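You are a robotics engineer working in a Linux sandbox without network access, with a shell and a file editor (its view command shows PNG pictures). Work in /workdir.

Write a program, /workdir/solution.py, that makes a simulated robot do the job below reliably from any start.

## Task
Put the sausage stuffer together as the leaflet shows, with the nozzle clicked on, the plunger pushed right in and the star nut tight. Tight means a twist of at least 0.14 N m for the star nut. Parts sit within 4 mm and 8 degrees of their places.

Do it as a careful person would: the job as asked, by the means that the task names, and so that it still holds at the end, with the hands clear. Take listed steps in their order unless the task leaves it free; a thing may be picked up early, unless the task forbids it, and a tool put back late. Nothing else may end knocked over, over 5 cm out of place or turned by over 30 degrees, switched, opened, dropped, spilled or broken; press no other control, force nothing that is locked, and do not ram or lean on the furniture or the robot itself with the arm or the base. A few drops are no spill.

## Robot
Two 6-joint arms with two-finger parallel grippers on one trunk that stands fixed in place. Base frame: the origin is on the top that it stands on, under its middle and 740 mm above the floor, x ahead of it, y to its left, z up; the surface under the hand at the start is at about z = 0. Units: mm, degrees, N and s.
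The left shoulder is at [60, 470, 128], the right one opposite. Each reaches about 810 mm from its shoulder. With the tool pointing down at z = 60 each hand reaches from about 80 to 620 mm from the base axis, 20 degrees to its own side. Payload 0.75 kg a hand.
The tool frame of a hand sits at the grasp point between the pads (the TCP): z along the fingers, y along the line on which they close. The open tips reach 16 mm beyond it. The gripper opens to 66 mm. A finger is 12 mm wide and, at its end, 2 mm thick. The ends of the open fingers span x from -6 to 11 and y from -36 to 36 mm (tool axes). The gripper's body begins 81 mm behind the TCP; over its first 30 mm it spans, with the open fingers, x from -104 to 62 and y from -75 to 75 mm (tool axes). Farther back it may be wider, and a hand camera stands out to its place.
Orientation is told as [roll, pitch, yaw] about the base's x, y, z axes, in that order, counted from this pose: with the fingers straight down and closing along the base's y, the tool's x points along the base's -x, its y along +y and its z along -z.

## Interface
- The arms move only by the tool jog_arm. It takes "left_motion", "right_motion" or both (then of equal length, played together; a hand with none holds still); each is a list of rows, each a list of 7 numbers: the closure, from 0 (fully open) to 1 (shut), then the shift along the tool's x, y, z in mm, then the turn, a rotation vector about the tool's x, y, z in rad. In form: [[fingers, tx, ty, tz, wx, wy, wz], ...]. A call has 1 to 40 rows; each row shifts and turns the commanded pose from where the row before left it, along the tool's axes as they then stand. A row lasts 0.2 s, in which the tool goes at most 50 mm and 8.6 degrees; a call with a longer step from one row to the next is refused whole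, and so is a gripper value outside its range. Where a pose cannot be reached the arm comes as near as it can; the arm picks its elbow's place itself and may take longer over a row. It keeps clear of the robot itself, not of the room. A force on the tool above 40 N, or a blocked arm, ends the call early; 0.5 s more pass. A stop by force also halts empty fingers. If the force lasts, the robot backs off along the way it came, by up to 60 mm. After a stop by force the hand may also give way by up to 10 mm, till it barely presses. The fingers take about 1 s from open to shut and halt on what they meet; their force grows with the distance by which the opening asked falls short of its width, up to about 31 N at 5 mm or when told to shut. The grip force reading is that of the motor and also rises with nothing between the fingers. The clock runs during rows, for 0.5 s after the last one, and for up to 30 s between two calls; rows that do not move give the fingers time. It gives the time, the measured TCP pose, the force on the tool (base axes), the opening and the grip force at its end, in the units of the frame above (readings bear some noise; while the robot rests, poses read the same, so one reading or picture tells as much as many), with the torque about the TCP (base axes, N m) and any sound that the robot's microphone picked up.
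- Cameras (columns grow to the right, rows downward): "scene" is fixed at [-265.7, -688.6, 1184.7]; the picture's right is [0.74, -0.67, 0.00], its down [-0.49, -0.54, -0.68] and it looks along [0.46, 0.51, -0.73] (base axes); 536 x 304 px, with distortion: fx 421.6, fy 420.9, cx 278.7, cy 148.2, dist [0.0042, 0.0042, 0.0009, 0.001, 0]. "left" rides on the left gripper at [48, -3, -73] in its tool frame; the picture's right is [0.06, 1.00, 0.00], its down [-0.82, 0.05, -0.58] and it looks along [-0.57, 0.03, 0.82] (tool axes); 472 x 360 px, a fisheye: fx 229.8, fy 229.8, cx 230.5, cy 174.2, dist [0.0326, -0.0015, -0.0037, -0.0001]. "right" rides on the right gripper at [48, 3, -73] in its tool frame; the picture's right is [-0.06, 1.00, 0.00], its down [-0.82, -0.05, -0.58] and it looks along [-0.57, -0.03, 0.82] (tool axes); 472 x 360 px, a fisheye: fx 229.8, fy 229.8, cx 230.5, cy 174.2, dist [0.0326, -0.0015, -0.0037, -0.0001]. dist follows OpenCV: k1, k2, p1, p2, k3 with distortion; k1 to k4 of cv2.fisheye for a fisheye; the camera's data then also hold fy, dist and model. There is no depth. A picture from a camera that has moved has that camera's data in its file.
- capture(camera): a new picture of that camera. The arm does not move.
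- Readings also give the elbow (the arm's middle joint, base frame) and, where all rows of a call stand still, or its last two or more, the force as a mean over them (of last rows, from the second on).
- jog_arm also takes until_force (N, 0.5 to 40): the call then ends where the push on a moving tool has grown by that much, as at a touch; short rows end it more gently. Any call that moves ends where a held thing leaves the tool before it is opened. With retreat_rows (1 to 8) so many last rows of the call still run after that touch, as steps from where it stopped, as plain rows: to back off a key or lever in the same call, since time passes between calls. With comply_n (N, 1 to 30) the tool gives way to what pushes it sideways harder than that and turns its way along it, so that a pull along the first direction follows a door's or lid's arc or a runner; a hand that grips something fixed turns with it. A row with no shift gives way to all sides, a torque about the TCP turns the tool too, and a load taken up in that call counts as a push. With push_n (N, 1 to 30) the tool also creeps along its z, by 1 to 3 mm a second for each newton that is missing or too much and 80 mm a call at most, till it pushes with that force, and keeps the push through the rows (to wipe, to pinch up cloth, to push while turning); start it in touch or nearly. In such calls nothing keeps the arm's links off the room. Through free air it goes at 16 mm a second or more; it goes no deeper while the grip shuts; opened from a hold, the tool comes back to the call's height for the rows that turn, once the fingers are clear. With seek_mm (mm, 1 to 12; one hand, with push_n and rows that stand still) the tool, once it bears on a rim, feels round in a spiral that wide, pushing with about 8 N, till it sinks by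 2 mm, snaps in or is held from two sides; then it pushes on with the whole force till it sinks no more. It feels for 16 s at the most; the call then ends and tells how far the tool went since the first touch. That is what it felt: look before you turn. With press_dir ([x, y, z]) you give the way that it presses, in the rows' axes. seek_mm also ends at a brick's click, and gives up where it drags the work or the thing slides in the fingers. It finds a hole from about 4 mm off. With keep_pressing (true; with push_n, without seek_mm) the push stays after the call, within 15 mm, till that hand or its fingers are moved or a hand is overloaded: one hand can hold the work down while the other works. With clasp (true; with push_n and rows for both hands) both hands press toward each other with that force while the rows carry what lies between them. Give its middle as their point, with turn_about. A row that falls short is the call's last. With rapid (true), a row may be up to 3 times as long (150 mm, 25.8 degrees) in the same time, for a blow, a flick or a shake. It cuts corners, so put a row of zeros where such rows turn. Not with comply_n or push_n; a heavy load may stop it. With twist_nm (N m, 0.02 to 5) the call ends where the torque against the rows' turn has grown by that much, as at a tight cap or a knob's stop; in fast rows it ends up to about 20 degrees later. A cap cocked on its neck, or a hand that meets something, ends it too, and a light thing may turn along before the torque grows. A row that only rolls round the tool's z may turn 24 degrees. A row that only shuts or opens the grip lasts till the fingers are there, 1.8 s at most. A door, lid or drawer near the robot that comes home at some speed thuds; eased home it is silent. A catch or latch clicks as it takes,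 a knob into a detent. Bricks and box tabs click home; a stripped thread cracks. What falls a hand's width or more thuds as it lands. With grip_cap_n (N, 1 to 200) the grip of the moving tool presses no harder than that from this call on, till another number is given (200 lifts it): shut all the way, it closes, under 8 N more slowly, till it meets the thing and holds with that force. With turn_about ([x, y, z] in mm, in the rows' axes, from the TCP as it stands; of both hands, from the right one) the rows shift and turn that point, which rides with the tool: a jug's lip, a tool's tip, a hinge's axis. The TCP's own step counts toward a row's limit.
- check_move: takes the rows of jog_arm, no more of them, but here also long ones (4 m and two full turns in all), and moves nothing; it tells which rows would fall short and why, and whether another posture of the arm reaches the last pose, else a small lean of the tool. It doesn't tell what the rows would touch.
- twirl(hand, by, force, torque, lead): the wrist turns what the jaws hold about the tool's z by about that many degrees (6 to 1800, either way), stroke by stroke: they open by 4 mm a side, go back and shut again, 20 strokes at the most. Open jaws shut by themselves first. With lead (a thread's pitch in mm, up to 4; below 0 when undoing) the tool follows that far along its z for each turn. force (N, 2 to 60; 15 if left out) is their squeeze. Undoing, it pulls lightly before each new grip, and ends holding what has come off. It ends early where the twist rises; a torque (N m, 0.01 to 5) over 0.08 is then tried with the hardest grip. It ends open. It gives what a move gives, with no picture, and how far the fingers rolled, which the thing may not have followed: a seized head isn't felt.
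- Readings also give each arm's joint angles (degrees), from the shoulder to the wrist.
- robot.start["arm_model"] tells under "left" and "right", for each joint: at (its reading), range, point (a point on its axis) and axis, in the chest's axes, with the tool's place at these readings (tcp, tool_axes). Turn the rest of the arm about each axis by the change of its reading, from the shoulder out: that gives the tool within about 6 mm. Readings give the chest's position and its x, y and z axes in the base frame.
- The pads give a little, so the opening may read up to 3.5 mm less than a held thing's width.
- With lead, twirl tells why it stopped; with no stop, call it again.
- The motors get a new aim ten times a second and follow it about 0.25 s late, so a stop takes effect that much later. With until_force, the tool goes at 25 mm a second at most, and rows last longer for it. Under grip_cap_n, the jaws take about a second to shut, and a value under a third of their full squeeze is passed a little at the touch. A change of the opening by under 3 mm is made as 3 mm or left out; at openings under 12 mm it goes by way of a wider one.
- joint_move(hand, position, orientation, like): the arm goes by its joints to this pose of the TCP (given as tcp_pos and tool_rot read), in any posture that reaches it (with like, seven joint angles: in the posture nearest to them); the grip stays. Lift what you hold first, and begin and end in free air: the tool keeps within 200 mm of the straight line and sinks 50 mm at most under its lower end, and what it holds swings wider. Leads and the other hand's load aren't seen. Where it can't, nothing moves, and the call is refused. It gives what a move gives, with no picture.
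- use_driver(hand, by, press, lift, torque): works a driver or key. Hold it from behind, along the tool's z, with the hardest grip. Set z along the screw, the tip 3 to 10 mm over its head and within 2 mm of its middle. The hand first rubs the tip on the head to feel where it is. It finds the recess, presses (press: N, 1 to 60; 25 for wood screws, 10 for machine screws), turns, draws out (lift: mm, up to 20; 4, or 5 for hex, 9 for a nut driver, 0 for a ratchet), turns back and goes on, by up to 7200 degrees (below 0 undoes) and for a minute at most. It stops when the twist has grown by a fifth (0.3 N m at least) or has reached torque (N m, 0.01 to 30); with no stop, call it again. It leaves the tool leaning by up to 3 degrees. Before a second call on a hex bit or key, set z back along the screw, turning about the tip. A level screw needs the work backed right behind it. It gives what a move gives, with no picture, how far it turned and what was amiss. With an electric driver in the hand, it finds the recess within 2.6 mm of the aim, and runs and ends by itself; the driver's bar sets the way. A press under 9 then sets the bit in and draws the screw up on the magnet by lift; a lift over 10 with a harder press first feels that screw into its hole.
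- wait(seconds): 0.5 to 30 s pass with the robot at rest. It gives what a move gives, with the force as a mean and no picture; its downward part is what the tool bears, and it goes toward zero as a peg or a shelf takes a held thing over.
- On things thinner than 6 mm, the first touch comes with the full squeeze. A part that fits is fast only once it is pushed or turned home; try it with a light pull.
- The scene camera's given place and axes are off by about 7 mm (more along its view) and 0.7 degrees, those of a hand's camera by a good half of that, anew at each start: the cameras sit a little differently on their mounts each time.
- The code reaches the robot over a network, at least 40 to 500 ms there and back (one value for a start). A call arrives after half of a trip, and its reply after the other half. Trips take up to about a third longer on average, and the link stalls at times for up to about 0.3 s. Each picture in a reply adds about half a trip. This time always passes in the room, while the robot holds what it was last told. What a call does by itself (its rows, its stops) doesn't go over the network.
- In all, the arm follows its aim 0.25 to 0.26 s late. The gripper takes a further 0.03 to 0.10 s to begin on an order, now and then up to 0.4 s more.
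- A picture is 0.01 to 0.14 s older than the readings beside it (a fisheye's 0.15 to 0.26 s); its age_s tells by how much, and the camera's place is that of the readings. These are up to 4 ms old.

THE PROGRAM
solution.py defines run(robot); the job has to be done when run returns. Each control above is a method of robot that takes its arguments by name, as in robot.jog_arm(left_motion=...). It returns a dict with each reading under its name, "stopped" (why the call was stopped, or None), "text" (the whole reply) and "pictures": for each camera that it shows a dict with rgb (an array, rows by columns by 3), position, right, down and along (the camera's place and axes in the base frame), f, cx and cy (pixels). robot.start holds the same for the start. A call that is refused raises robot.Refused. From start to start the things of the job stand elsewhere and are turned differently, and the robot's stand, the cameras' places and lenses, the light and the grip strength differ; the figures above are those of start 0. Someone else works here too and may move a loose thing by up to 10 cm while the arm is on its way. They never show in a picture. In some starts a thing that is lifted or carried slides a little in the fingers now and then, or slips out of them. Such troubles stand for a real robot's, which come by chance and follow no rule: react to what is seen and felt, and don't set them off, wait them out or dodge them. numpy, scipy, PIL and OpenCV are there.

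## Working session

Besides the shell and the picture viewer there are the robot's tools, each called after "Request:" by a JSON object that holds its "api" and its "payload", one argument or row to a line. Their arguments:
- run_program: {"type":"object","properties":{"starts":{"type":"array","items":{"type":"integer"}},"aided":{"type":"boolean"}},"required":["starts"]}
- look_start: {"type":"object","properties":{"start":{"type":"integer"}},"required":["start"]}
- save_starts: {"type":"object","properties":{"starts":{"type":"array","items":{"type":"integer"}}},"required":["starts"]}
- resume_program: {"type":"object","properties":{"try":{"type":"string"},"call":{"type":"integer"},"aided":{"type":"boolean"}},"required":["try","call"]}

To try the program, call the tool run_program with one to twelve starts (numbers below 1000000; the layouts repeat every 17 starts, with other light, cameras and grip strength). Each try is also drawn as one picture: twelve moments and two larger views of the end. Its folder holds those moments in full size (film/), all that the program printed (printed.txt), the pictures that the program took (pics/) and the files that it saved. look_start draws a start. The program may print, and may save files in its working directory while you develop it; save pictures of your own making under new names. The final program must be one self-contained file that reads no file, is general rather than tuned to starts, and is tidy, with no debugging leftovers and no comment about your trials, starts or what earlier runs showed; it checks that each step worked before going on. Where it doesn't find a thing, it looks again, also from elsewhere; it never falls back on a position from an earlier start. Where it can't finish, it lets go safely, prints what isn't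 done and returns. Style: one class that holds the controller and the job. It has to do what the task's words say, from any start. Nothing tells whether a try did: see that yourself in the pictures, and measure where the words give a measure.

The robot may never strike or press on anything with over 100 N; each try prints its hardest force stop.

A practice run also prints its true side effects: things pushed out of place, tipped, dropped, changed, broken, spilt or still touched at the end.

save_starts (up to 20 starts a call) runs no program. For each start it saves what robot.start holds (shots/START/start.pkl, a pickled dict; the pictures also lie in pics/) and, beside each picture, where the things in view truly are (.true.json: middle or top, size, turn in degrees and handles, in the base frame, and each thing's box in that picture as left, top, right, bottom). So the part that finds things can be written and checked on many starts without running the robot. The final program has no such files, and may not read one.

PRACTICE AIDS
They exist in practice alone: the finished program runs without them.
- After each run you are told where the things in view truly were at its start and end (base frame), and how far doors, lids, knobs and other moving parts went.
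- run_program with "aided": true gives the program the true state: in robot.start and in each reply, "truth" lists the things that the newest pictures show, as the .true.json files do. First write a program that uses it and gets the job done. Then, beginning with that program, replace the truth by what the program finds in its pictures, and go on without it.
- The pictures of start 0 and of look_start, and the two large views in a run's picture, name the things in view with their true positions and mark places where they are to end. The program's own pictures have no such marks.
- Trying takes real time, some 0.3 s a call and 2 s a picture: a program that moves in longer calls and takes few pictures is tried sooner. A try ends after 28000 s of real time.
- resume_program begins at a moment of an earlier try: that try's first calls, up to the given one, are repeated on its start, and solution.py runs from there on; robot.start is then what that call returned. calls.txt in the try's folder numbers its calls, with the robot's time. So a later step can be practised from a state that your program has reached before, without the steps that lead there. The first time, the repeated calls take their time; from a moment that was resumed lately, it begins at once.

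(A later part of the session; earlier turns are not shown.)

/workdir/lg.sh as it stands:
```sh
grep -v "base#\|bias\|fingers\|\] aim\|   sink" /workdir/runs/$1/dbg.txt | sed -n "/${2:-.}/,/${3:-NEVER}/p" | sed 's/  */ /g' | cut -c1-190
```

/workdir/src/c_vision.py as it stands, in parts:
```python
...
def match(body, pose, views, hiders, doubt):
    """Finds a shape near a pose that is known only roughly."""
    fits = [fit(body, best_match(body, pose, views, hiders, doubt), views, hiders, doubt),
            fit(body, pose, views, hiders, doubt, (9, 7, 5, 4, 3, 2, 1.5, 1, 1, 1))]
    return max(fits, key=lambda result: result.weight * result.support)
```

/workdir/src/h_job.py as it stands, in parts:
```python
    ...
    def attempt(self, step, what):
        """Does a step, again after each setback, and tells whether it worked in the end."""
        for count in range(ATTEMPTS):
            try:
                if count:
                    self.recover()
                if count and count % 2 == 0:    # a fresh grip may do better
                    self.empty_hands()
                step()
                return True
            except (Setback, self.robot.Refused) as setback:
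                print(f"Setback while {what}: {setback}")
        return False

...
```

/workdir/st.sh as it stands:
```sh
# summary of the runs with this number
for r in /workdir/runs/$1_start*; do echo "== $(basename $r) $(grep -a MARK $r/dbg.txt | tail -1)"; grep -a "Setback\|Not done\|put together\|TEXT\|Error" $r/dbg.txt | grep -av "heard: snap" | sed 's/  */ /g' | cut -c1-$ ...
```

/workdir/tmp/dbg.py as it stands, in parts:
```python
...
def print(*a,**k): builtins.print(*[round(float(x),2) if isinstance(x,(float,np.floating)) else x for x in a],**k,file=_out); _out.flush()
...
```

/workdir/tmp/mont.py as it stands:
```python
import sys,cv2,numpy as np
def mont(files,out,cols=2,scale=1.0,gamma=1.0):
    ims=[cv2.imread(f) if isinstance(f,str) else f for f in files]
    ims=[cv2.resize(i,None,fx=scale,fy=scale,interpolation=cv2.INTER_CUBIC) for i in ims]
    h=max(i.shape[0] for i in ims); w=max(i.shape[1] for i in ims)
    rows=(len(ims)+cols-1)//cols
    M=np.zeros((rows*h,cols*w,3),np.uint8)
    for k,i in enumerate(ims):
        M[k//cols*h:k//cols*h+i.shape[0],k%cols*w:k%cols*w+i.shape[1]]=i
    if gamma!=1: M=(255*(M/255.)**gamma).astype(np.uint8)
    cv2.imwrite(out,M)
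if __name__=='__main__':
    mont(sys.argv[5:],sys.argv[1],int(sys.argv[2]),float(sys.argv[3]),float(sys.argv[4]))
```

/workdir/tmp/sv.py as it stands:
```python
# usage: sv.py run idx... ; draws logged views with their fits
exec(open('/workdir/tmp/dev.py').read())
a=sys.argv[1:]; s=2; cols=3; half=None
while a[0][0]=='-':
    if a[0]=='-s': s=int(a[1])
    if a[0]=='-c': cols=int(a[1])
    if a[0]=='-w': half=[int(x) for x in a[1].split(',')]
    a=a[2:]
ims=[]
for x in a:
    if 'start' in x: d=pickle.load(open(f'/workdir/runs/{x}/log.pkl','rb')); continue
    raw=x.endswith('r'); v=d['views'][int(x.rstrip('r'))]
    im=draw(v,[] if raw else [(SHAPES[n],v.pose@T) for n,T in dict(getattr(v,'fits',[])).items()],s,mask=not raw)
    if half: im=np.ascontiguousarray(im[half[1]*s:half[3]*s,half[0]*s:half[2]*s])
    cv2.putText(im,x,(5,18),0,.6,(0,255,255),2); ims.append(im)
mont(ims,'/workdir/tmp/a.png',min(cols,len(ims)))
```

```bash
cd /workdir; sh st.sh 039 150 | grep -v INJECT | grep -v ": dropped\|: put back" | sed 's/Setback while //'
```

```text
== 039_start43 MARK fit_barrel call 203 t=301
Setback TRUTH [([285.0, 258.0, 43.0], 6.0, 94)]
Setback TRUTH [([455.0, 281.0, 16.0], -81.0, 90)]
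moving the nut aside: the nut was not found
moving the nut aside: the nut has moved
moving the nut aside: the nut was not found
moving the nut aside: the nut was not found
moving the nut aside: the nut has moved
moving the nut aside: the nut was not found
Not done: moving the nut aside, clicking the nozzle on, checking the nozzle, putting the plunger in, pushing the plunger right in, putting the lever o
== 039_start44 MARK nutheld call 1132 t=1715
Setback TRUTH [([280.0, 158.0, 40.0], 28.0, 81)]
Setback TRUTH [([426.0, 351.0, 11.0], 95.0, 180)]
Setback TRUTH [([390.0, 291.0, 30.0], -159.0, 90)]
Setback TRUTH [([185.0, -126.0, 33.0], -54.0, 0)]
Setback TRUTH [([443.0, -279.0, 7.0], -61.0, 2)]
putting the lever on: the lever does not go down on the pin
starting the nut: the nut does not show in its place
starting the nut: the nut has moved
starting the nut: the nut has moved
starting the nut: the nut has moved
starting the nut: the nut has moved
starting the nut: the nut has moved
starting the nut: the nut has moved
Not done: starting the nut, tightening the nut
== 039_start45 MARK start_nut call 1491 t=2142
Setback TRUTH [([256.0, 227.0, 41.0], -30.0, 90)]
Setback TRUTH [([447.0, 258.0, 11.0], -108.0, 180)]
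moving the nut aside: the nut has moved
Setback TRUTH [([474.0, 358.0, 30.0], 25.0, 90)]
clicking the nozzle on: the nozzle does not show in the fingers
clicking the nozzle on: the nozzle does not show in the fingers
clicking the nozzle on: the nozzle does not click on
clicking the nozzle on: the nozzle is not between the fingers
Setback TRUTH [([79.0, -46.0, 17.0], -82.0, 99)]
Setback TRUTH [([492.0, -251.0, 13.0], 31.0, 24)]
putting the lever on: the lever is not between the fingers
 [1021] TEXT stopped in row 6 (right hand): the held thing left the tool; the commanded pose is now the measured one ['heard: thud', 'stopped in row 6
putting the lever on: stopped in row 6 (right hand): the held thing left the tool; the commanded pose is now the measured one
starting the nut: the nut does not show in its place
 [1509] TEXT None ['heard: thud, thud']
tightening the nut: the nut has moved
tightening the nut: the nut has moved
tightening the nut: the nut has moved
tightening the nut: the nut has moved
tightening the nut: the nut has moved
tightening the nut: the nut has moved
tightening the nut: the nut has moved
Not done: tightening the nut
== 039_start46 MARK push_plunger2 call 850 t=1337
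 [91] TEXT stopped in row 7 (left hand): the held thing left the tool; the commanded pose is now the measured one ['stopped in row 7 (left hand): the 
seating the barrel: stopped in row 7 (left hand): the held thing left the tool; the commanded pose is now the measured one
Setback TRUTH [([246.0, 258.0, 41.0], 19.0, 90)]
 [250] TEXT None ['heard: thud']
Setback TRUTH [([402.0, 417.0, 30.0], 168.0, 90)]
 [319] TEXT stopped in row 7 (left hand): the held thing left the tool; the commanded pose is now the measured one ['stopped in row 7 (left hand): the
clicking the nozzle on: stopped in row 7 (left hand): the held thing left the tool; the commanded pose is now the measured one
Setback TRUTH [([232.0, 51.0, 36.0], -72.0, 2)]
Setback TRUTH [([468.0, -169.0, 6.0], -134.0, 1)]
Setback TRUTH [([450.0, 359.0, 16.0], 88.0, 90)]
starting the nut: the nut has moved
starting the nut: the nut lies out of reach
starting the nut: the nut has moved
starting the nut: the nut lies out of reach
starting the nut: the nut has moved
starting the nut: the nut has moved
Not done: starting the nut, tightening the nut
== 039_start47 MARK fit_barrel call 206 t=386
Setback TRUTH [([165.0, 158.0, 41.0], 13.0, 90)]
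Setback TRUTH [([416.0, 180.0, 16.0], -4.0, 90)]
moving the nut aside: the nut has moved
moving the nut aside: the nut has moved
 [335] TEXT stopped in row 1 (left hand): the force on the tool passed its limit at 40 N (the readings are from after the stop); the commanded pose is
moving the nut aside: stopped in row 1 (left hand): the force on the tool passed its limit at 40 N (the readings are from after the stop
 [336] TEXT None ['stops so far: 1, the hardest at 40 N']
 [337] TEXT None ['stops so far: 1, the hardest at 40 N']
 [338] TEXT None ['stops so far: 1, the hardest at 40 N']
 [339] TEXT None ['stops so far: 1, the hardest at 40 N']
 [340] TEXT None ['stops so far: 1, the hardest at 40 N']
 [341] TEXT None ['stops so far: 1, the hardest at 40 N']
 [342] TEXT None ['stops so far: 1, the hardest at 40 N']
 [343] TEXT None ['stops so far: 1, the hardest at 40 N']
 [345] TEXT None ['stops so far: 1, the hardest at 40 N']
 [346] TEXT None ['stops so far: 1, the hardest at 40 N']
 [348] TEXT None ['stops so far: 1, the hardest at 40 N']
 [349] TEXT None ['stops so far: 1, the hardest at 40 N']
 [350] TEXT None ['stops so far: 1, the hardest at 40 N']
 [352] TEXT None ['stops so far: 1, the hardest at 40 N']
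 [353] TEXT None ['stops so far: 1, the hardest at 40 N']
 [354] TEXT None ['stops so far: 1, the hardest at 40 N']
 [355] TEXT None ['stops so far: 1, the hardest at 40 N']
 [356] TEXT None ['stops so far: 1, the hardest at 40 N']
 [358] TEXT None ['stops so far: 1, the hardest at 40 N']
 [359] TEXT None ['stops so far: 1, the hardest at 40 N']
 [360] TEXT None ['stops so far: 1, the hardest at 40 N']
 [361] TEXT None ['stops so far: 1, the hardest at 40 N']
 [362] TEXT None ['stops so far: 1, the hardest at 40 N']
 [363] TEXT None ['stops so far: 1, the hardest at 40 N']
 [364] TEXT None ['stops so far: 1, the hardest at 40 N']
 [366] TEXT None ['stops so far: 1, the hardest at 40 N']
 [367] TEXT None ['stops so far: 1, the hardest at 40 N']
 [368] TEXT None ['stops so far: 1, the hardest at 40 N']
 [369] TEXT None ['stops so far: 1, the hardest at 40 N']
 [370] TEXT None ['stops so far: 1, the hardest at 40 N']
 [371] TEXT None ['stops so far: 1, the hardest at 40 N']
 [372] TEXT None ['stops so far: 1, the hardest at 40 N']
 [373] TEXT None ['stops so far: 1, the hardest at 40 N']
 [374] TEXT None ['stops so far: 1, the hardest at 40 N']
 [375] TEXT None ['stops so far: 1, the hardest at 40 N']
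 [376] TEXT None ['stops so far: 1, the hardest at 40 N']
 [377] TEXT None ['stops so far: 1, the hardest at 40 N']
moving the nut aside: the nut has moved
 [379] TEXT None ['stops so far: 1, the hardest at 40 N']
 [380] TEXT None ['stops so far: 1, the hardest at 40 N']
 [381] TEXT None ['stops so far: 1, the hardest at 40 N']
 [382] TEXT None ['stops so far: 1, the hardest at 40 N']
 [383] TEXT None ['stops so far: 1, the hardest at 40 N']
 [384] TEXT None ['stops so far: 1, the hardest at 40 N']
 [385] TEXT None ['stops so far: 1, the hardest at 40 N']
 [386] TEXT None ['stops so far: 1, the hardest at 40 N']
 [387] TEXT None ['stops so far: 1, the hardest at 40 N']
 [389] TEXT None ['stops so far: 1, the hardest at 40 N']
 [390] TEXT None ['stops so far: 1, the hardest at 40 N']
 [392] TEXT None ['stops so far: 1, the hardest at 40 N']
 [393] TEXT None ['stops so far: 1, the hardest at 40 N']
 [394] TEXT None ['stops so far: 1, the hardest at 40 N']
 [396] TEXT None ['stops so far: 1, the hardest at 40 N']
 [397] TEXT None ['stops so far: 1, the hardest at 40 N']
 [398] TEXT None ['stops so far: 1, the hardest at 40 N']
 [399] TEXT None ['stops so far: 1, the hardest at 40 N']
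 [401] TEXT None ['stops so far: 1, the hardest at 40 N']
 [402] TEXT None ['stops so far: 1, the hardest at 40 N']
 [403] TEXT None ['stops so far: 1, the hardest at 40 N']
 [404] TEXT None ['stops so far: 1, the hardest at 40 N']
 [405] TEXT None ['stops so far: 1, the hardest at 40 N']
 [406] TEXT None ['stops so far: 1, the hardest at 40 N']
moving the nut aside: the nut has moved
 [408] TEXT None ['stops so far: 1, the hardest at 40 N']
 [409] TEXT None ['stops so far: 1, the hardest at 40 N']
 [410] TEXT None ['stops so far: 1, the hardest at 40 N']
 [411] TEXT None ['stops so far: 1, the hardest at 40 N']
 [412] TEXT None ['stops so far: 1, the hardest at 40 N']
 [413] TEXT None ['stops so far: 1, the hardest at 40 N']
 [414] TEXT None ['stops so far: 1, the hardest at 40 N']
 [415] TEXT None ['stops so far: 1, the hardest at 40 N']
 [417] TEXT None ['stops so far: 1, the hardest at 40 N']
 [418] TEXT None ['stops so far: 1, the hardest at 40 N']
 [420] TEXT None ['stops so far: 1, the hardest at 40 N']
 [421] TEXT None ['stops so far: 1, the hardest at 40 N']
 [422] TEXT None ['stops so far: 1, the hardest at 40 N']
 [424] TEXT None ['stops so far: 1, the hardest at 40 N']
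 [425] TEXT None ['stops so far: 1, the hardest at 40 N']
 [426] TEXT None ['stops so far: 1, the hardest at 40 N']
 [427] TEXT None ['stops so far: 1, the hardest at 40 N']
 [429] TEXT None ['stops so far: 1, the hardest at 40 N']
 [430] TEXT None ['stops so far: 1, the hardest at 40 N']
 [431] TEXT None ['stops so far: 1, the hardest at 40 N']
 [432] TEXT None ['stops so far: 1, the hardest at 40 N']
 [433] TEXT None ['stops so far: 1, the hardest at 40 N']
 [434] TEXT None ['stops so far: 1, the hardest at 40 N']
 [435] TEXT None ['stops so far: 1, the hardest at 40 N']
 [437] TEXT None ['stops so far: 1, the hardest at 40 N']
 [438] TEXT None ['stops so far: 1, the hardest at 40 N']
 [439] TEXT stopped in row 1 (left hand): the force on the tool passed its limit at 40 N (the readings are from after the stop); the commanded pose is
moving the nut aside: stopped in row 1 (left hand): the force on the tool passed its limit at 40 N (the readings are from after the stop
Not done: moving the nut aside, clicking the nozzle on, checking the nozzle, putting the plunger in, pushing the plunger right in, putting the lever o
 [440] TEXT None ['stops so far: 2, the hardest at 40 N']
 [441] TEXT None ['stops so far: 2, the hardest at 40 N']
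== 039_start48 MARK tighten_nut call 1353 t=2103
Setback TRUTH [([256.0, 222.0, 41.0], 8.0, 90)]
Setback TRUTH [([552.0, 219.0, 11.0], -126.0, 0)]
Setback TRUTH [([447.0, 344.0, 30.0], 18.0, 90)]
Setback TRUTH [([264.0, -115.0, 26.0], -114.0, 98)]
Setback TRUTH [([554.0, -243.0, 8.0], -91.0, 0)]
The stuffer is put together.
```

```bash
cd /workdir && sed -i 's/grep -av "heard: snap"/grep -av "heard: snap\\|TEXT None \\[.stops so far"/' st.sh && sh lg.sh 039_start47 "TRUTH.*416" "passed its limit" | cut -c1-150 | head -50; echo; sh lg.sh 039_start44 "TRUTH.*426" "MARK clear_nut" | cut -c1-150 | head -30
```

```text
Setback TRUTH [([416.0, 180.0, 16.0], -4.0, 90)]
Setback while moving the nut aside: dropped
 located#48 s0.58 w19 l0.98 [412.6 179.5 9.7] ypr -0.3 0.1 -0.1 nut
 located#49 s0.54 w19 l0.96 [412.5 180.3 10.3] ypr -5.6 0.1 -0.1 nut
506s [261] relay 0.67 9 [200. 15. 11. 0. -0. 180.] [ 0.8 0. 12.7 0. 165. 0. ]
506s [261] plan 0.03 [ 0.8 0. 12.7 0. 165. 0. ] [ 0.4 -0.6 12.7 83.3 144.3 -11. ]
 spot#52 s0.54 w30 l0.96 [414.3 176.9 0.9] ypr -2.3 1.8 -11.9 nut
528s [267] replan 0.03 [ 0.8 0. 12.7 0. 165. 0. ] [ 0.4 -0.6 12.7 83.3 144.3 -11. ]
 spot#53 s0.37 w33 l1.00 [412.8 178.4 9.1] ypr -1.5 2.5 -16.5 nut
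Setback while moving the nut aside: the nut has moved
 located#54 s0.58 w20 l0.97 [412.7 179.9 9.6] ypr 1.2 0.1 -0.1 nut
575s [292] relay 1.31 9 [ 200. 15. 11. -0. -0. -165.] [ 0.8 0. 12.7 0. 165. 0. ]
575s [292] plan 0.66 [ 0.8 0. 12.7 0. 165. 0. ] [ -0.4 -0.6 12.7 148.5 85.7 -19.5]
 spot#57 s0.43 w25 l0.99 [412.2 179.8 3.4] ypr 3.2 1.2 -6.2 nut
598s [297] replan 1.07 [ 0.8 0. 12.7 0. 165. 0. ] [ -0.4 -0.6 12.7 148.5 85.7 -19.5]
 spot#58 s0.40 w33 l0.99 [412.3 177.1 7.8] ypr 2.3 0.4 -6.4 nut
Setback while moving the nut aside: the nut has moved
 located#59 s0.57 w20 l0.96 [412.7 179.8 9.3] ypr 1.9 0.1 -0.1 nut
642s [318] relay 1.46 9 [ 200. 15. 11. 0. 0. -135.] [ 0.8 0. 12.7 0. 165. 0. ]
642s [318] plan 0.82 [ 0.8 0. 12.7 0. 165. 0. ] [ -0.4 -0.6 12.7 148.5 85.7 -19.5]
 spot#62 s0.44 w27 l0.99 [412.2 177.8 5.5] ypr 2.0 -0.4 -0.4 nut
665s [323] replan 2.42 [ 0.8 0. 12.7 0. 165. 0. ] [ -0.4 -0.6 12.7 148.5 85.7 -19.5]
 spot#63 s0.46 w36 l0.99 [411.1 176.9 4.1] ypr 1.3 -3.1 1.5 nut
 [335] TEXT stopped in row 1 (left hand): the force on the tool passed its limit at 40 N (the readings are from after the stop); the commanded pose is

Setback TRUTH [([426.0, 351.0, 11.0], 95.0, 180)]
Setback while moving the nut aside: dropped
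 located#49 s0.90 w26 l0.97 [420.8 353.3 5.8] ypr 3.6 1.3 -2.2 nut
 located#50 s0.92 w27 l0.97 [420.8 352.9 5.2] ypr 6.7 1.5 -1.1 nut
441s [269] relay 0.52 9 [ 245. 15. 11. -0. -0. -165.] [ 0.8 0. 12.7 0. 165. 0. ]
441s [269] plan 0.0 [ 0.8 0. 12.7 0. 165. 0. ] [ 0.8 0. 12.7 0. 165. 0. ]
 spot#53 s0.85 w57 l0.99 [421.6 353.6 3.9] ypr 6.0 1.3 -0.5 nut
459s [274] replan 0.0 [ 0.8 0. 12.7 0. 165. 0. ] [ 0.8 0. 12.7 0. 165. 0. ]
 spot#54 s0.82 w68 l1.00 [421.4 353.8 4. ] ypr 5.8 1.3 -0.3 nut
 spot#55 s0.65 w70 l1.00 [421.8 354.1 3.9] ypr 6.5 0.9 -0.2 nut
479s [293] shut 31.0 33.2 [-2.3 4.5 -1.2 0.4 -0.9 -0.2]
 gauge#56 s0.66 w45 l0.00 [422.2 354.4 60.3] ypr 4.9 0.1 -0.7 nut 31.0 [ 1.8 -0. -0.4 -0.7 0.2 -1.4]
 gauge9#56 s0.66 w45 l0.00 [422.1 354.3 60.6] ypr 4.6 0.3 -0.5 nut 31.0 [ 1.6 -0.1 -0.1 -0.5 0. -1.7]
Setback INJECT put back nut
 gauge#57 s0.66 w46 l0.00 [421.5 349.3 76.3] ypr 6.6 1.5 0.3 nut 31.0 [-0.3 0.2 -0.1 -0.1 -0. -0.7]
 gauge9#57 s0.67 w46 l0.00 [421.4 349.3 76.3] ypr 6.6 1.4 0.4 nut 31.0 [-0.3 0.2 -0.1 0. 0.1 -0.7]
490s [301] bring [-0.1 -1.7 0.6 -0.1 -0.3 0.2] [-0.1 -1.7 0.6] [0.8, 0.0, 1.7]
492s [302] bring [-0.5 -0.7 -0. -0. 0.1 -0.2] [-0.5 -0.7 -0. ] [-0.2, -0.1, 2.2]
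494s [304] laid [-0.9 -0.1 2.1 0.1 0.5 -0.6]
Setback while moving the nut aside: put back
 located#58 s0.90 w26 l0.98 [421.9 354.3 2.1] ypr 6.6 0.3 -1.2 nut
531s [324] relay 0.52 9 [ 245. 15. 11. 0. 0. -120.] [ 0.8 0. 12.7 0. 165. 0. ]
531s [324] plan 0.0 [ 0.8 0. 12.7 0. 165. 0. ] [ 0.8 0. 12.7 0. 165. 0. ]
 spot#61 s0.85 w57 l1.00 [422.3 355.1 3.5] ypr 5.7 1.0 -0.6 nut
550s [329] replan 0.0 [ 0.8 0. 12.7 0. 165. 0. ] [ 0.8 0. 12.7 0. 165. 0. ]
 spot#62 s0.84 w70 l1.00 [422.5 355.3 3.9] ypr 5.2 1.0 -0.3 nut
 spot#63 s0.64 w70 l1.00 [422.6 355.3 3.8] ypr 5.2 0.7 -0.0 nut
570s [348] shut 31.0 32.8 [ 0.3 0.5 -1.4 -0.1 -0.3 0.2]
 gauge#64 s0.67 w45 l0.00 [418.5 357.2 57.3] ypr 5.1 -0.1 -0.1 nut 31.0 [ 0.1 0.2 -0.4 -0. 0.5 0.1]
 gauge9#64 s0.68 w45 l0.00 [418.6 357.2 57.3] ypr 5.1 -0.2 -0.0 nut 31.0 [ 0.1 0.3 -0.5 0. 0.5 0.2]
```

```bash
cd /workdir && sh lg.sh 039_start45 "INJECT drop nozzle" "MARK fit_nozzle" | cut -c1-140 | grep -v "bring\|enter" | head -70; cat tmp/dev.py
```

```text
Setback INJECT drop nozzle
Setback TRUTH [([474.0, 358.0, 30.0], 25.0, 90)]
Setback while clicking the nozzle on: dropped
 located#85 s0.94 w44 l0.99 [472.5 355.7 28.6] ypr -64.6 1.2 0.1 nozzle
789s [475] plan 0.0 [ 23.3 0. 10.9 0. 160. 0. ] [ 23.3 0. 10.9 0. 160. 0. ]
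 spot#86 s0.94 w54 l1.00 [472.7 356.9 28.8] ypr -64.9 0.5 0.0 nozzle
798s [479] replan 0.0 [ 23.3 0. 10.9 0. 160. 0. ] [ 23.3 0. 10.9 0. 160. 0. ]
 spot#87 s0.93 w72 l1.00 [472.8 356.7 28.9] ypr -64.9 0.1 0.0 nozzle
 spot#88 s0.90 w86 l0.96 [472.8 356.7 29.3] ypr -64.8 -0.6 0.0 nozzle
810s [489] shut 32.2 33.0 [-0.9 -1.2 0. -0.6 -0.3 0.1]
 gauge#89 s0.51 w38 l0.00 [471.1 357. 86.4] ypr -65.2 -16.4 -0.1 nozzle 31.7 [ 0.1 0.4 0.4 -0. 15. 0.2]
 gauge9#89 s0.52 w39 l0.00 [470.6 357.7 88.1] ypr -65.6 -13.5 -0.1 nozzle 31.7 [-0.8 0.2 2. 0. 12. -0.1]
Setback INJECT put back nozzle
 gauge#90 s0.35 w24 l0.00 [468.9 358.4 91.3] ypr -62.1 -0.5 0.4 nozzle 31.7 [-2.1 -3.6 -7. 0. -0. 2.8]
 gauge9#90 s0.40 w37 l0.00 [478.9 343.6 81.2] ypr -60.0 -7.0 1.0 nozzle 31.7 [ 15.6 -0.8 -17. 0.3 6.5 4.9]
 gauge#91 s0.34 w24 l0.00 [468.6 355.6 93.4] ypr -61.7 0.2 0.8 nozzle 31.7 [-0.4 -3.3 -8.5 0.1 -1.1 3.3]
 gauge9#91 s0.38 w35 l0.00 [477.5 342.2 83.5] ypr -60.5 -5.9 1.3 nozzle 31.7 [ 15.7 -1. -18.1 0.4 5. 4.4]
 gauge#92 s0.34 w24 l0.00 [469.9 352.8 139. ] ypr -61.6 0.3 0.1 nozzle 31.7 [ 0.3 -3.3 -8.6 0.1 -0.5 3.4]
 gauge9#92 s0.46 w38 l0.00 [479. 344.2 130.3] ypr -69.5 7.7 0.6 nozzle 31.7 [ 12. 1.2 -17.2 0.3 -7.9 -4.5]
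 gauge#93 s0.47 w37 l0.00 [419.4 270.2 93.6] ypr -90.3 0.2 0.4 nozzle 31.7 [-0.4 -0.2 -0.2 -0. -0.6 -0. ]
 gauge9#93 s0.47 w38 l0.00 [419.4 269.8 92.4] ypr -90.2 2.0 0.4 nozzle 31.7 [ 0. -0.1 -1.4 -0. -2.4 0.1]
 gauge#94 s0.51 w40 l0.00 [418.7 249.4 66.8] ypr -90.2 0.2 -0.1 nozzle 31.7 [-0.5 0.1 0.5 -0. -0.4 -0.1]
 gauge9#94 s0.47 w39 l0.00 [418.7 248.4 64.5] ypr -90.1 3.6 -0.1 nozzle 31.7 [ 0.5 0.1 -1.8 0. -3.8 0.1]
856s [530] push 7 [-10.7 0. 1.3 0.2 0. -0.1] [-1.3, 8.2, 0.2]
857s [531] push 11 [-8.3 0.3 4. 0.2 -0.4 -0. ] [-5.1, 12.0, 3.2]
858s [532] push 15 [-3.3 1.2 7. 0.3 -1.1 0.1] [-2.3, 16.3, 9.7]
860s [533] push 18 [ 4. 2.1 9.8 0.7 -1.5 0.3] [-1.3, 15.8, 7.5]
861s [534] push 21 [22.8 -6.4 11.7 1.1 -2.1 -1.6] [0.8, 11.0, 4.8]
862s [535] push 24 [23.1 -6.2 11.7 1.3 -2.2 -2. ] [1.3, 14.2, 5.1]
864s [536] push 27 [23.3 -6.4 11.6 0.9 -2.3 -1.8] [1.3, 16.0, 5.3]
865s [537] push 30 [23.9 -6.5 11.7 0.8 -2.4 -1.8] [-0.4, 18.1, 3.4]
Setback while clicking the nozzle on: the nozzle does not click on
 gauge#95 s0.36 w28 l0.00 [470.6 367.1 103.5] ypr -63.7 12.6 -0.1 nozzle 31.7 [ -8.3 1.4 3.7 0.2 -12.9 0.9]
 gauge9#95 s0.54 w34 l0.00 [462.9 374.2 118. ] ypr -59.7 -14.3 0.6 nozzle 31.7 [-18.1 -2.6 18.2 0.2 14. 4.9]
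887s [552] laid [ 0.2 0.5 -2.4 -0.9 0.2 0.3]
 located#96 s0.94 w45 l0.99 [470.6 355.4 27.6] ypr -64.8 0.7 -0.1 nozzle
900s [559] plan 0.0 [ 23.3 0. 10.9 0. 160. 0. ] [ 23.3 0. 10.9 0. 160. 0. ]
 spot#97 s0.94 w54 l1.00 [471.2 356.5 28.3] ypr -65.2 0.4 -0.1 nozzle
908s [563] replan 0.0 [ 23.3 0. 10.9 0. 160. 0. ] [ 23.3 0. 10.9 0. 160. 0. ]
 spot#98 s0.93 w72 l1.00 [471.3 356.9 28.7] ypr -65.1 0.0 -0.1 nozzle
 spot#99 s0.91 w88 l0.96 [471.3 356.9 29.2] ypr -65.0 -0.6 -0.1 nozzle
923s [577] shut 46.7 33.0 [ 1.5 -0.3 0.6 0. 0.1 -0.2]
 located#100 s0.94 w45 l0.99 [469.6 355. 27.3] ypr -65.4 0.3 -0.0 nozzle
937s [586] plan 0.0 [ 23.3 0. 10.9 0. 160. 0. ] [ 23.3 0. 10.9 0. 160. 0. ]
 spot#101 s0.94 w54 l1.00 [469.2 356.1 28.7] ypr -65.4 -0.0 -0.0 nozzle
945s [590] replan 0.0 [ 23.3 0. 10.9 0. 160. 0. ] [ 23.3 0. 10.9 0. 160. 0. ]
 spot#102 s0.93 w71 l1.00 [469.1 356.4 28.8] ypr -65.3 -0.4 -0.1 nozzle
 spot#103 s0.91 w88 l0.95 [469.1 356.3 29.4] ypr -65.2 -0.6 -0.1 nozzle
958s [602] shut 32.2 32.7 [ 0.7 0. -0.1 -0.8 -0.1 -0. ]
 gauge#104 s0.84 w63 l0.00 [467. 357.1 85.8] ypr -65.1 -0.6 -0.3 nozzle 32.2 [-0.5 0.3 -0.1 -0. -0.1 0.3]
 gauge#105 s0.90 w68 l0.00 [420.2 269.7 92.5] ypr -89.8 -0.5 0.4 nozzle 32.2 [-0.1 -0.2 0.2 0.1 -0.1 0. ]
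 gauge#106 s0.94 w71 l0.00 [419. 247.9 68.1] ypr -89.9 -0.4 0.3 nozzle 32.2 [-0.3 0.3 0.1 -0. 0.2 0. ]
980s [623] push 7 [-6.2 -0.5 0.4 0.4 -0. 0.4] [-3.5, 7.4, -3.0]
981s [624] push 11 [-4.2 -0.8 1. -0. -0. 0.5] [-2.4, 10.0, -2.7]
982s [625] push 15 [-2.5 -0.6 1.2 0.1 -0.1 0.4] [-2.1, 15.4, -1.5]
 [626] TEXT None ['heard: snap']
984s [626] push 18 [ 1. -1. 1. 0.1 -0.3 0.4] [-3.0, 18.3, -3.0]
985s [627] push 21 [ 1.1 -0.9 1. 0.1 -0.3 0.4] [-4.7, 22.7, -3.2]
MARK fit_nozzle call 631 t=994
import sys,pickle,glob,time
sys.path.insert(0,'/workdir/tmp')
from mont import mont
ORDER=['a_geo','b_shape','c_things','c_vision','c_find','d_arm','e_motion','f_look','g_hand','h_job']
import os
for _f in ORDER:
    if os.path.exists(f'/workdir/src/{_f}.py') and _f<'e': exec(compile(open(f'/workdir/src/{_f}.py').read(),_f,'exec'))
exec(compile(''.join(open(f'/workdir/src/{_f}.py').read() for _f in ORDER if _f>='e' and os.path.exists(f'/workdir/src/{_f}.py')),'cls','exec'))
np.set_printoptions(suppress=True,linewidth=200,precision=2)
def draw(view,items,s=2,gamma=.75,hiders=(),mask=True,crop=None):
    im=cv2.resize(np.ascontiguousarray(view.lens['rgb'][:,:,::-1]),None,fx=s,fy=s,interpolation=cv2.INTER_CUBIC)
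    im=(255*(im/255.)**gamma).astype(np.uint8)
    if mask:
        b=cv2.resize(view.blocked,None,fx=s,fy=s,interpolation=cv2.INTER_NEAREST); im[(b-cv2.erode(b,np.ones((2,2))))>0]=(255,0,255)
    for k,(m,T) in enumerate(items):
        v=seen_edges(view,m,T,[it for j,it in enumerate(items) if j!=k]+list(hiders))
        for p in v.pixels: cv2.circle(im,tuple(np.round(((p+.5)*s-.5)*16).astype(int)),int(6+2*s),[(0,255,0),(255,255,0),(0,255,255),(255,128,0)][k%4],-1,cv2.LINE_AA,4)
    if crop is not None:
        c,r=crop; c=project(view,apply(inv(view.pose),c)); r=np.ones(2,int)*r
        x,y=np.clip(c,r,np.array([472,360])-r).astype(int); im=im[(y-r[1])*s:(y+r[1])*s,(x-r[0])*s:(x+r[0])*s]
    return np.ascontiguousarray(im[::-1,::-1])
def readpose(r,h): return frame(Rotation.from_euler('xyz',r[h+'_tool_rot'],degrees=True).as_matrix(),r[h+'_tcp_pos'])@turn(Y,180)
def dd(T): return untwist(T)*[1,1,1,57.3,57.3,57.3]
import json
NAMES={'stuffer barrel':'barrel','plunger':'plunger','stuffer lever':'lever','sausage nozzle':'nozzle','star nut':'nut','leaflet':'leaflet'}
def truth_of(st):
    out={}
    for f in glob.glob(f'/workdir/shots/{st%17}/pics/*.true.json'):
        for t in json.load(open(f))['things']: out[NAMES.get(t['name'],t['name'])]=t
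    return out
def load(path):
    d=pickle.load(open(path,'rb'))
    for v in d['views']:
        w=make_view(v.lens); v.colour,v.light=w.colour,w.light
    return d
HEIGHT=dict(barrel=42,nozzle=30,plunger=32,lever=10,nut=11,leaflet=0)
def rect(v,T,xs,ys,s=10,plane=None):
    eye=apply(inv(T),v.pose[:3,3]); 
    side=unit(np.cross(X,eye*[0,1,1])) if plane is None else plane
    gx,gy=np.meshgrid(np.arange(xs[0],xs[1],1/s),np.arange(ys[0],ys[1],1/s))
    P=gx[...,None]*X+gy[...,None]*side
    im=cv2.remap(np.ascontiguousarray(v.lens['rgb'][:,:,::-1]),project(v,apply(inv(v.pose)@T,P)).astype(np.float32),None,cv2.INTER_CUBIC)
    for x in range(int(np.ceil(xs[0]/5))*5,xs[1],5):
        c=int((x-xs[0])*s); im[:12 if x%10 else 22,c]=(0,0,255); im[-12:,c]=(0,0,255); im[::6,c]=(0,255,0)
        if x%10==0: cv2.putText(im,str(x),(c+2,32),0,.45,(0,0,255),1)
    for y in range(int(np.ceil(ys[0]/5))*5,ys[1],5):
        im[int((y-ys[0])*s),::6]=(0,255,0)
    cv2.putText(im,'eye %d %d'%(eye[0],np.hypot(*eye[1:])),(5,im.shape[0]-18),0,.5,(0,0,0),1)
    return im
def ray(v,px,py,s=1,off=(0,0)):
    """ray (camera axes) of a pixel in the rotated, scaled viewer picture"""
    u=471-(off[0]+(px+.5)/s-.5); w=359-(off[1]+(py+.5)/s-.5); L=v.lens
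    p=cv2.fisheye.undistortPoints(np.array([[[u,w]]],float),np.array([[L['f'],0,L['cx']],[0,L['fy'],L['cy']],[0,0,1]]),np.array(L['dist'][:4],float))[0,0]
    return unit(np.r_[p,1])
def hit(v,T,r,axis,val):
    C=inv(T)@v.pose; d=C[:3,:3]@r; return C[:3,3]+d*(val-C[axis,3])/d[axis]
```

```bash
cd /workdir && python3 tmp/sv.py -s 1 -c 4 039_start45 88 89 90 94 039_start47 48r 52r 53r 63r 039_start44 49r 53r 54r 56r
```

```text
(no output)
```

View /workdir/tmp/a.png

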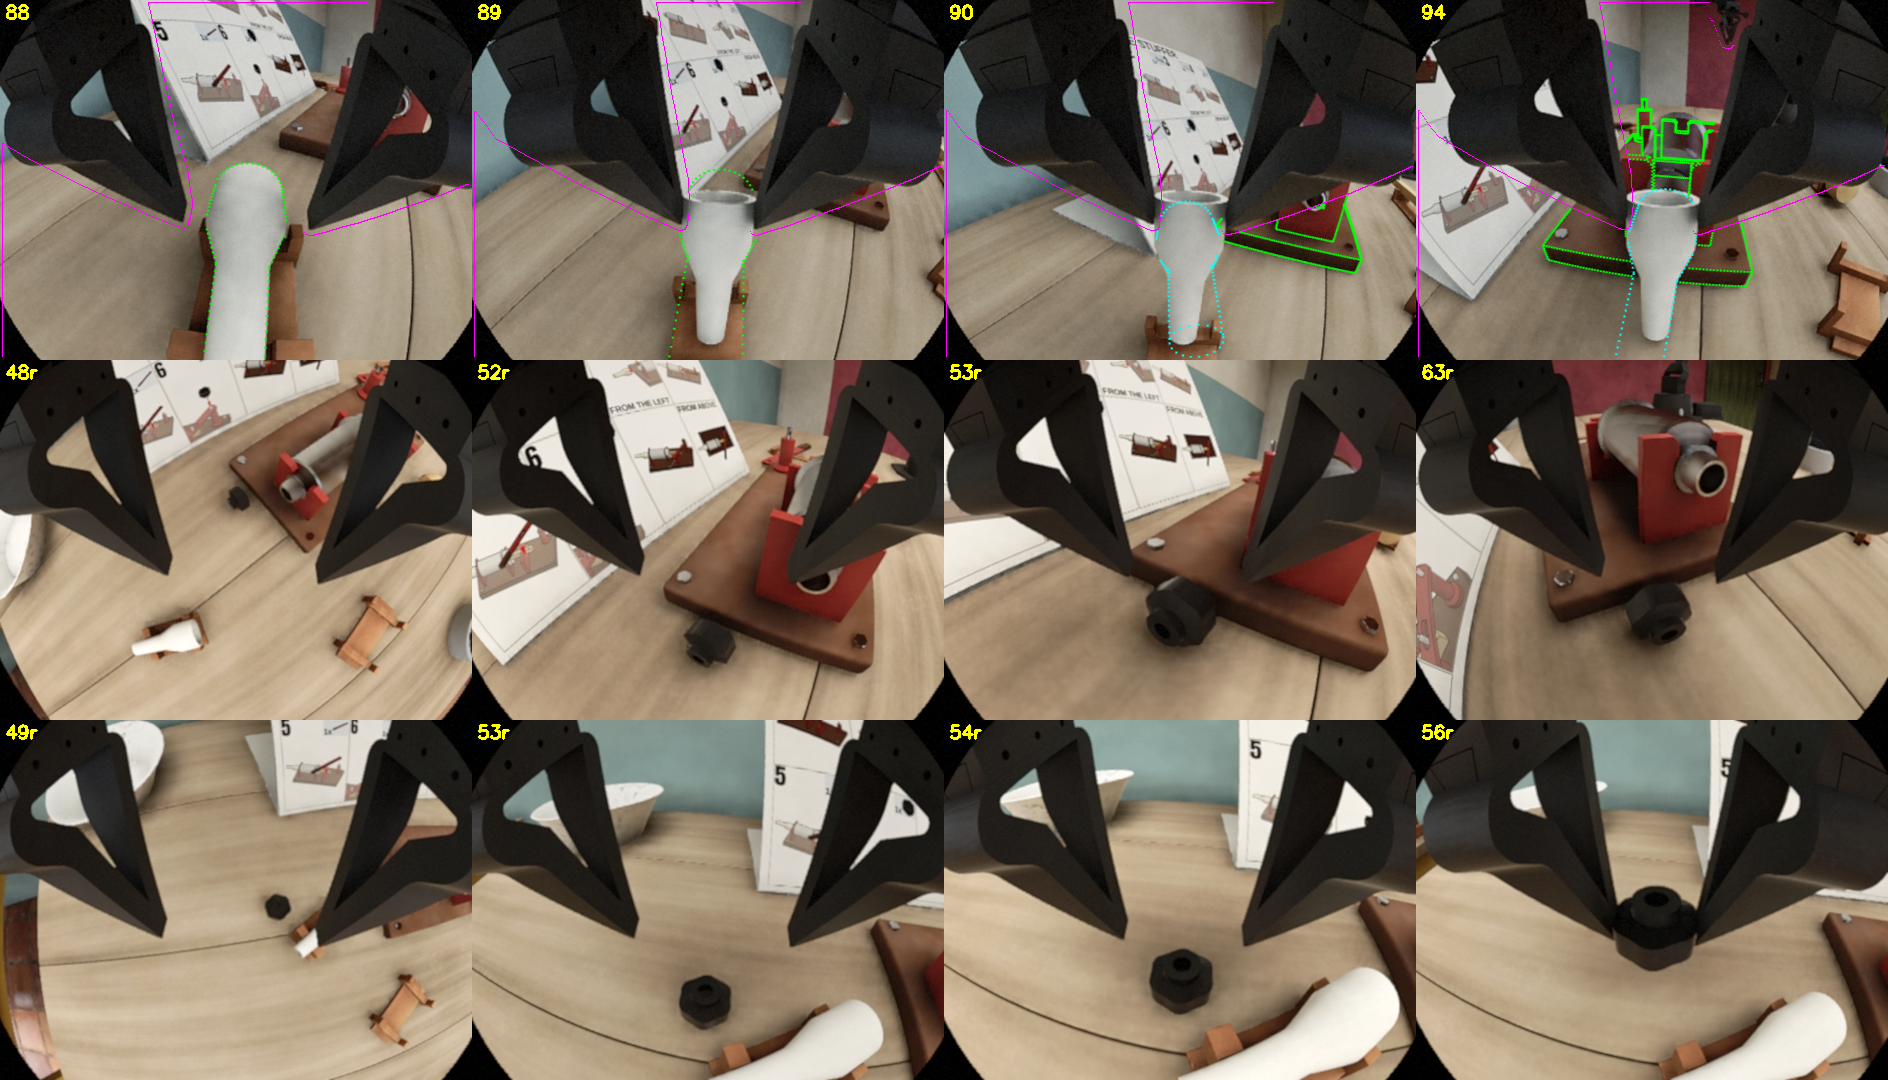

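```bash
cd /workdir && sh lg.sh 039_start48 "INJECT drop plunger" "MARK plungerheld" | cut -c1-120 | head -14;  sh lg.sh 039_start45 "INJECT drop plunger" "MARK plungerheld" | cut -c1-120 | head -9; sh lg.sh 039_start48 "MARK fit_plunger" "MARK push_plunger" | grep part | cut -c1-120;  sh lg.sh 039_start44 "MARK fit_plunger" "MARK push_plunger" | grep part | cut -c1-120
```

```text
Setback INJECT drop plunger
Setback TRUTH [([264.0, -115.0, 26.0], -114.0, 98)]
Setback while putting the plunger in: dropped
 located#97 s0.78 w146 l0.86 [ 266.8 -107.1 26.6] ypr -113.0 -5.9 -5.7 plunger
925s [595] plan 9.01 [ 26.3 0. 6.9 -177.3 0. 31.3] [ 26.3 0. 6.9 -177.3 0. 31.3]
 spot#98 s0.90 w124 l0.68 [ 265.5 -110.8 29.3] ypr -113.7 -7.2 -5.6 plunger
936s [599] replan 0.05 [ 13.3 0. 6.9 -177.3 0. 31.3] [ 13.3 0. 6.9 -177.3 0. 31.3]
 spot#99 s0.89 w144 l0.67 [ 265.8 -110. 27.4] ypr -113.7 -8.4 -6.0 plunger
 spot#100 s0.85 w146 l0.53 [ 265.5 -111. 26.6] ypr -113.8 -9.2 -6.1 plunger
949s [611] shut 15.4 27.1 [ 1.2 0.2 0.1 0.1 -0.3 -0.1]
 gauge#101 s0.86 w98 l0.00 [ 263.9 -114.2 82.1] ypr -113.6 -8.6 -6.6 plunger 15.0 [ 0.6 1. 0.4 -0.1 0.1 -0.1]
Setback INJECT put back plunger
 gauge#102 s0.88 w99 l0.00 [ 264.8 -110.4 91.9] ypr -113.6 -9.0 -6.1 plunger 15.0 [ 0.5 -0.2 -0.1 0.1 0. -0.1]
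957s [618] bring [-0.9 0.9 2. 0.1 -0.2 -0. ] [-0.9 0.9 2. ] [0.0, 0.5, 2.5]
Setback INJECT drop plunger
Setback TRUTH [([79.0, -46.0, 17.0], -82.0, 99)]
Setback while putting the plunger in: dropped
 located#113 s0.68 w65 l0.60 [ 79.3 -46. 23.5] ypr -81.1 -1.3 3.7 plunger
 located#114 s0.78 w127 l0.60 [ 81. -48.2 23. ] ypr -81.5 -2.3 7.0 plunger
1064s [679] plan 26.96 [ 27.5 0. 7.1 -173.9 0. 46.6] [ 27.5 2.4 6.7 155.1 -7.3 -41.5]
 spot#115 s0.86 w142 l0.65 [ 78.2 -46.1 19.9] ypr -82.0 -3.6 8.9 plunger
1075s [684] replan 28.31 [ 28.4 -0. 6.7 -169.2 0. 61.6] [ 28.4 2.3 6.3 151.2 -9.7 -55. ]
 spot#116 s0.88 w156 l0.65 [ 78.3 -46.3 19. ] ypr -82.0 -4.5 9.1 plunger
 part#117 s0.65 w70 l0.00 [421.1 -31. 68.3] ypr -89.9 -0.4 -0.7 plunger [97.5 -0.6 1.2 -0.8 0.3 -0.7]
 part#118 s0.62 w54 l0.00 [420.4 65.6 67.4] ypr -89.0 0.1 -0.1 plunger [ 0.9 0.2 0.2 -0.2 -0.1 0.1]
 part#119 s0.84 w85 l0.00 [417.5 -32.7 67.7] ypr -89.5 -0.5 -0.2 plunger [93.9 -1.4 0.4 -0.2 0.5 -0.1]
 part#120 s0.89 w71 l0.00 [417.7 60.4 67.4] ypr -89.5 0.1 -0.3 plunger [ 0.7 -0.3 0.2 -0.3 -0.1 -0.1]
```

```bash
cd /workdir && python3 tmp/sv.py -s 1 -c 4 039_start48 97r 98r 101r 118r 039_start45 114r 115r 039_start44 119r 120r
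```

```text
(no output)
```

View /workdir/tmp/a.png

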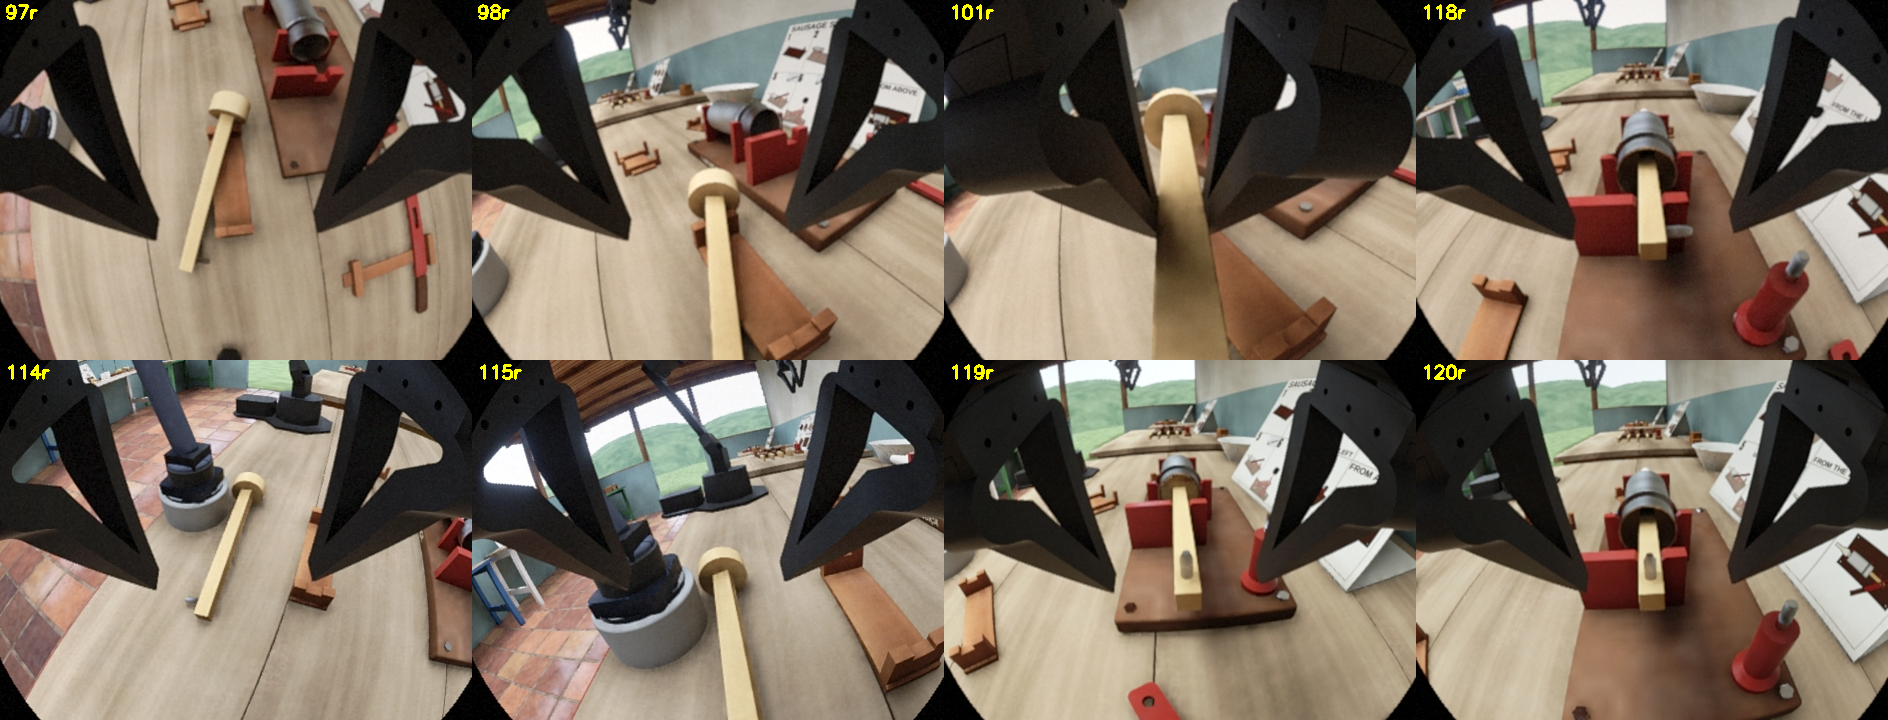

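```bash
cd /workdir && python3 - <<'EOF'
import glob,re,numpy as np,collections
np.set_printoptions(precision=2,suppress=True,linewidth=160)
G=collections.defaultdict(list); S=collections.defaultdict(list); Zs=[]
for f in sorted(glob.glob('runs/03[0-9]_start*/dbg.txt')):
    L=open(f,errors='ignore').read().split('\n')
    for i,l in enumerate(L):
        m=re.match(r'\s+gauge#([\d,]+) s([\d.]+) w(\d+).*ypr \S+ \S+ \S+ (\w+)',l)
        if m:
            s=float(m[2]); m9=re.match(r'\s+gauge9#\S+ s([\d.]+)',L[i+1])
            if m9 and float(m9[1])>s+.06: s=float(m9[1])
            G[m[4],',' in m[1]].append((s,f[5:16],m[1]))
        m=re.match(r'\s+(spot|located)#([\d,]+) s([\d.]+) w(\d+) l(\S+) \[(.*?)\] ypr \S+ \S+ \S+ (\w+)',l)
        if m and '039' not in f:
            S[m[1],m[7]].append(float(m[3])); z=float(m[6].split()[2])
            if m[7]=='nut' and z<50: Zs.append((m[1],z))
for k,v in sorted(G.items()):
    v.sort(); print(k,len(v),np.percentile([x[0] for x in v],[5,25,50]),[f'{a}:{b}#{c}' for a,b,c in v[:7]])
for k,v in sorted(S.items()): print(k,len(v),np.percentile(v,[0,2,5,25,50]))
for k in('spot','located'): print(k,np.percentile([z for a,z in Zs if a==k],[0,2,10,50,90,98,100]))
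EOF
```

```text
('barrel', False) 194 [0.69 0.73 0.75] ['0.64:039_start48#29', '0.65:039_start48#30', '0.66:039_start43#24', '0.66:039_start48#24', '0.66:039_start48#35', '0.68:034_start26#24', '0.68:034_start26#32']
('lever', False) 139 [0.83 0.86 0.91] ['0.77:034_start26#101', '0.8:034_start26#102', '0.82:034_start33#75', '0.83:030_start1/#84', '0.83:030_start1/#90', '0.83:031_start11#84', '0.83:031_start16#61']
('lever', True) 230 [0.82 0.85 0.87] ['0.79:030_start6/#99,100', '0.79:039_start44#160,161', '0.79:039_start44#162,163', '0.8:031_start11#101,102', '0.8:031_start11#103,104', '0.8:034_start28#128,129', '0.8:039_start48#154,155']
('nozzle', False) 116 [0.53 0.85 0.89] ['0.34:039_start45#91', '0.35:039_start45#90', '0.46:039_start45#92', '0.47:039_start45#93', '0.51:039_start45#89', '0.51:039_start45#94', '0.54:039_start45#95']
('nut', False) 192 [0.53 0.66 0.74] ['0.43:030_start4/#53', '0.45:030_start4/#50', '0.46:030_start6/#43', '0.48:031_start17#64', '0.49:030_start4/#47', '0.5:031_start17#61', '0.51:030_start1/#45']
('nut', True) 306 [0.6  0.65 0.68] ['0.54:033_start25#101,102', '0.54:033_start25#101,102', '0.54:039_start44#190,191', '0.55:031_start12#129,130', '0.57:031_start12#129,130', '0.57:033_start29#109,110', '0.57:034_start24#192,193']
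('plunger', False) 90 [0.58 0.79 0.84] ['0.5:033_start24#55', '0.51:033_start24#55', '0.54:033_start24#58', '0.56:033_start24#58', '0.56:034_start24#62', '0.6:034_start33#57', '0.62:039_start45#124']
('plunger', True) 122 [0.61 0.7  0.76] ['0.54:033_start24#51,52', '0.56:033_start24#51,52', '0.56:039_start45#126,127', '0.59:033_start24#45,46', '0.6:033_start24#45,46', '0.6:033_start24#49,50', '0.61:034_start24#64,65']
('located', 'barrel') 30 [0.55 0.56 0.57 0.61 0.65]
('located', 'lever') 54 [0.83 0.86 0.9  0.94 0.94]
('located', 'nozzle') 33 [0.8  0.81 0.83 0.9  0.91]
('located', 'nut') 100 [0.63 0.73 0.73 0.75 0.87]
('located', 'plunger') 33 [0.72 0.75 0.77 0.83 0.86]
('spot', 'barrel') 90 [0.57 0.59 0.61 0.65 0.68]
('spot', 'lever') 157 [0.32 0.84 0.89 0.93 0.95]
('spot', 'nozzle') 99 [0.74 0.78 0.8  0.9  0.92]
('spot', 'nut') 456 [0.04 0.57 0.6  0.65 0.69]
('spot', 'plunger') 95 [0.77 0.79 0.81 0.86 0.87]
spot [ 7.2   7.52  8.64  9.6  10.66 11.4  19.2 ]
located [ 3.9   4.    6.3  10.2  11.41 12.21 14.2 ]
```

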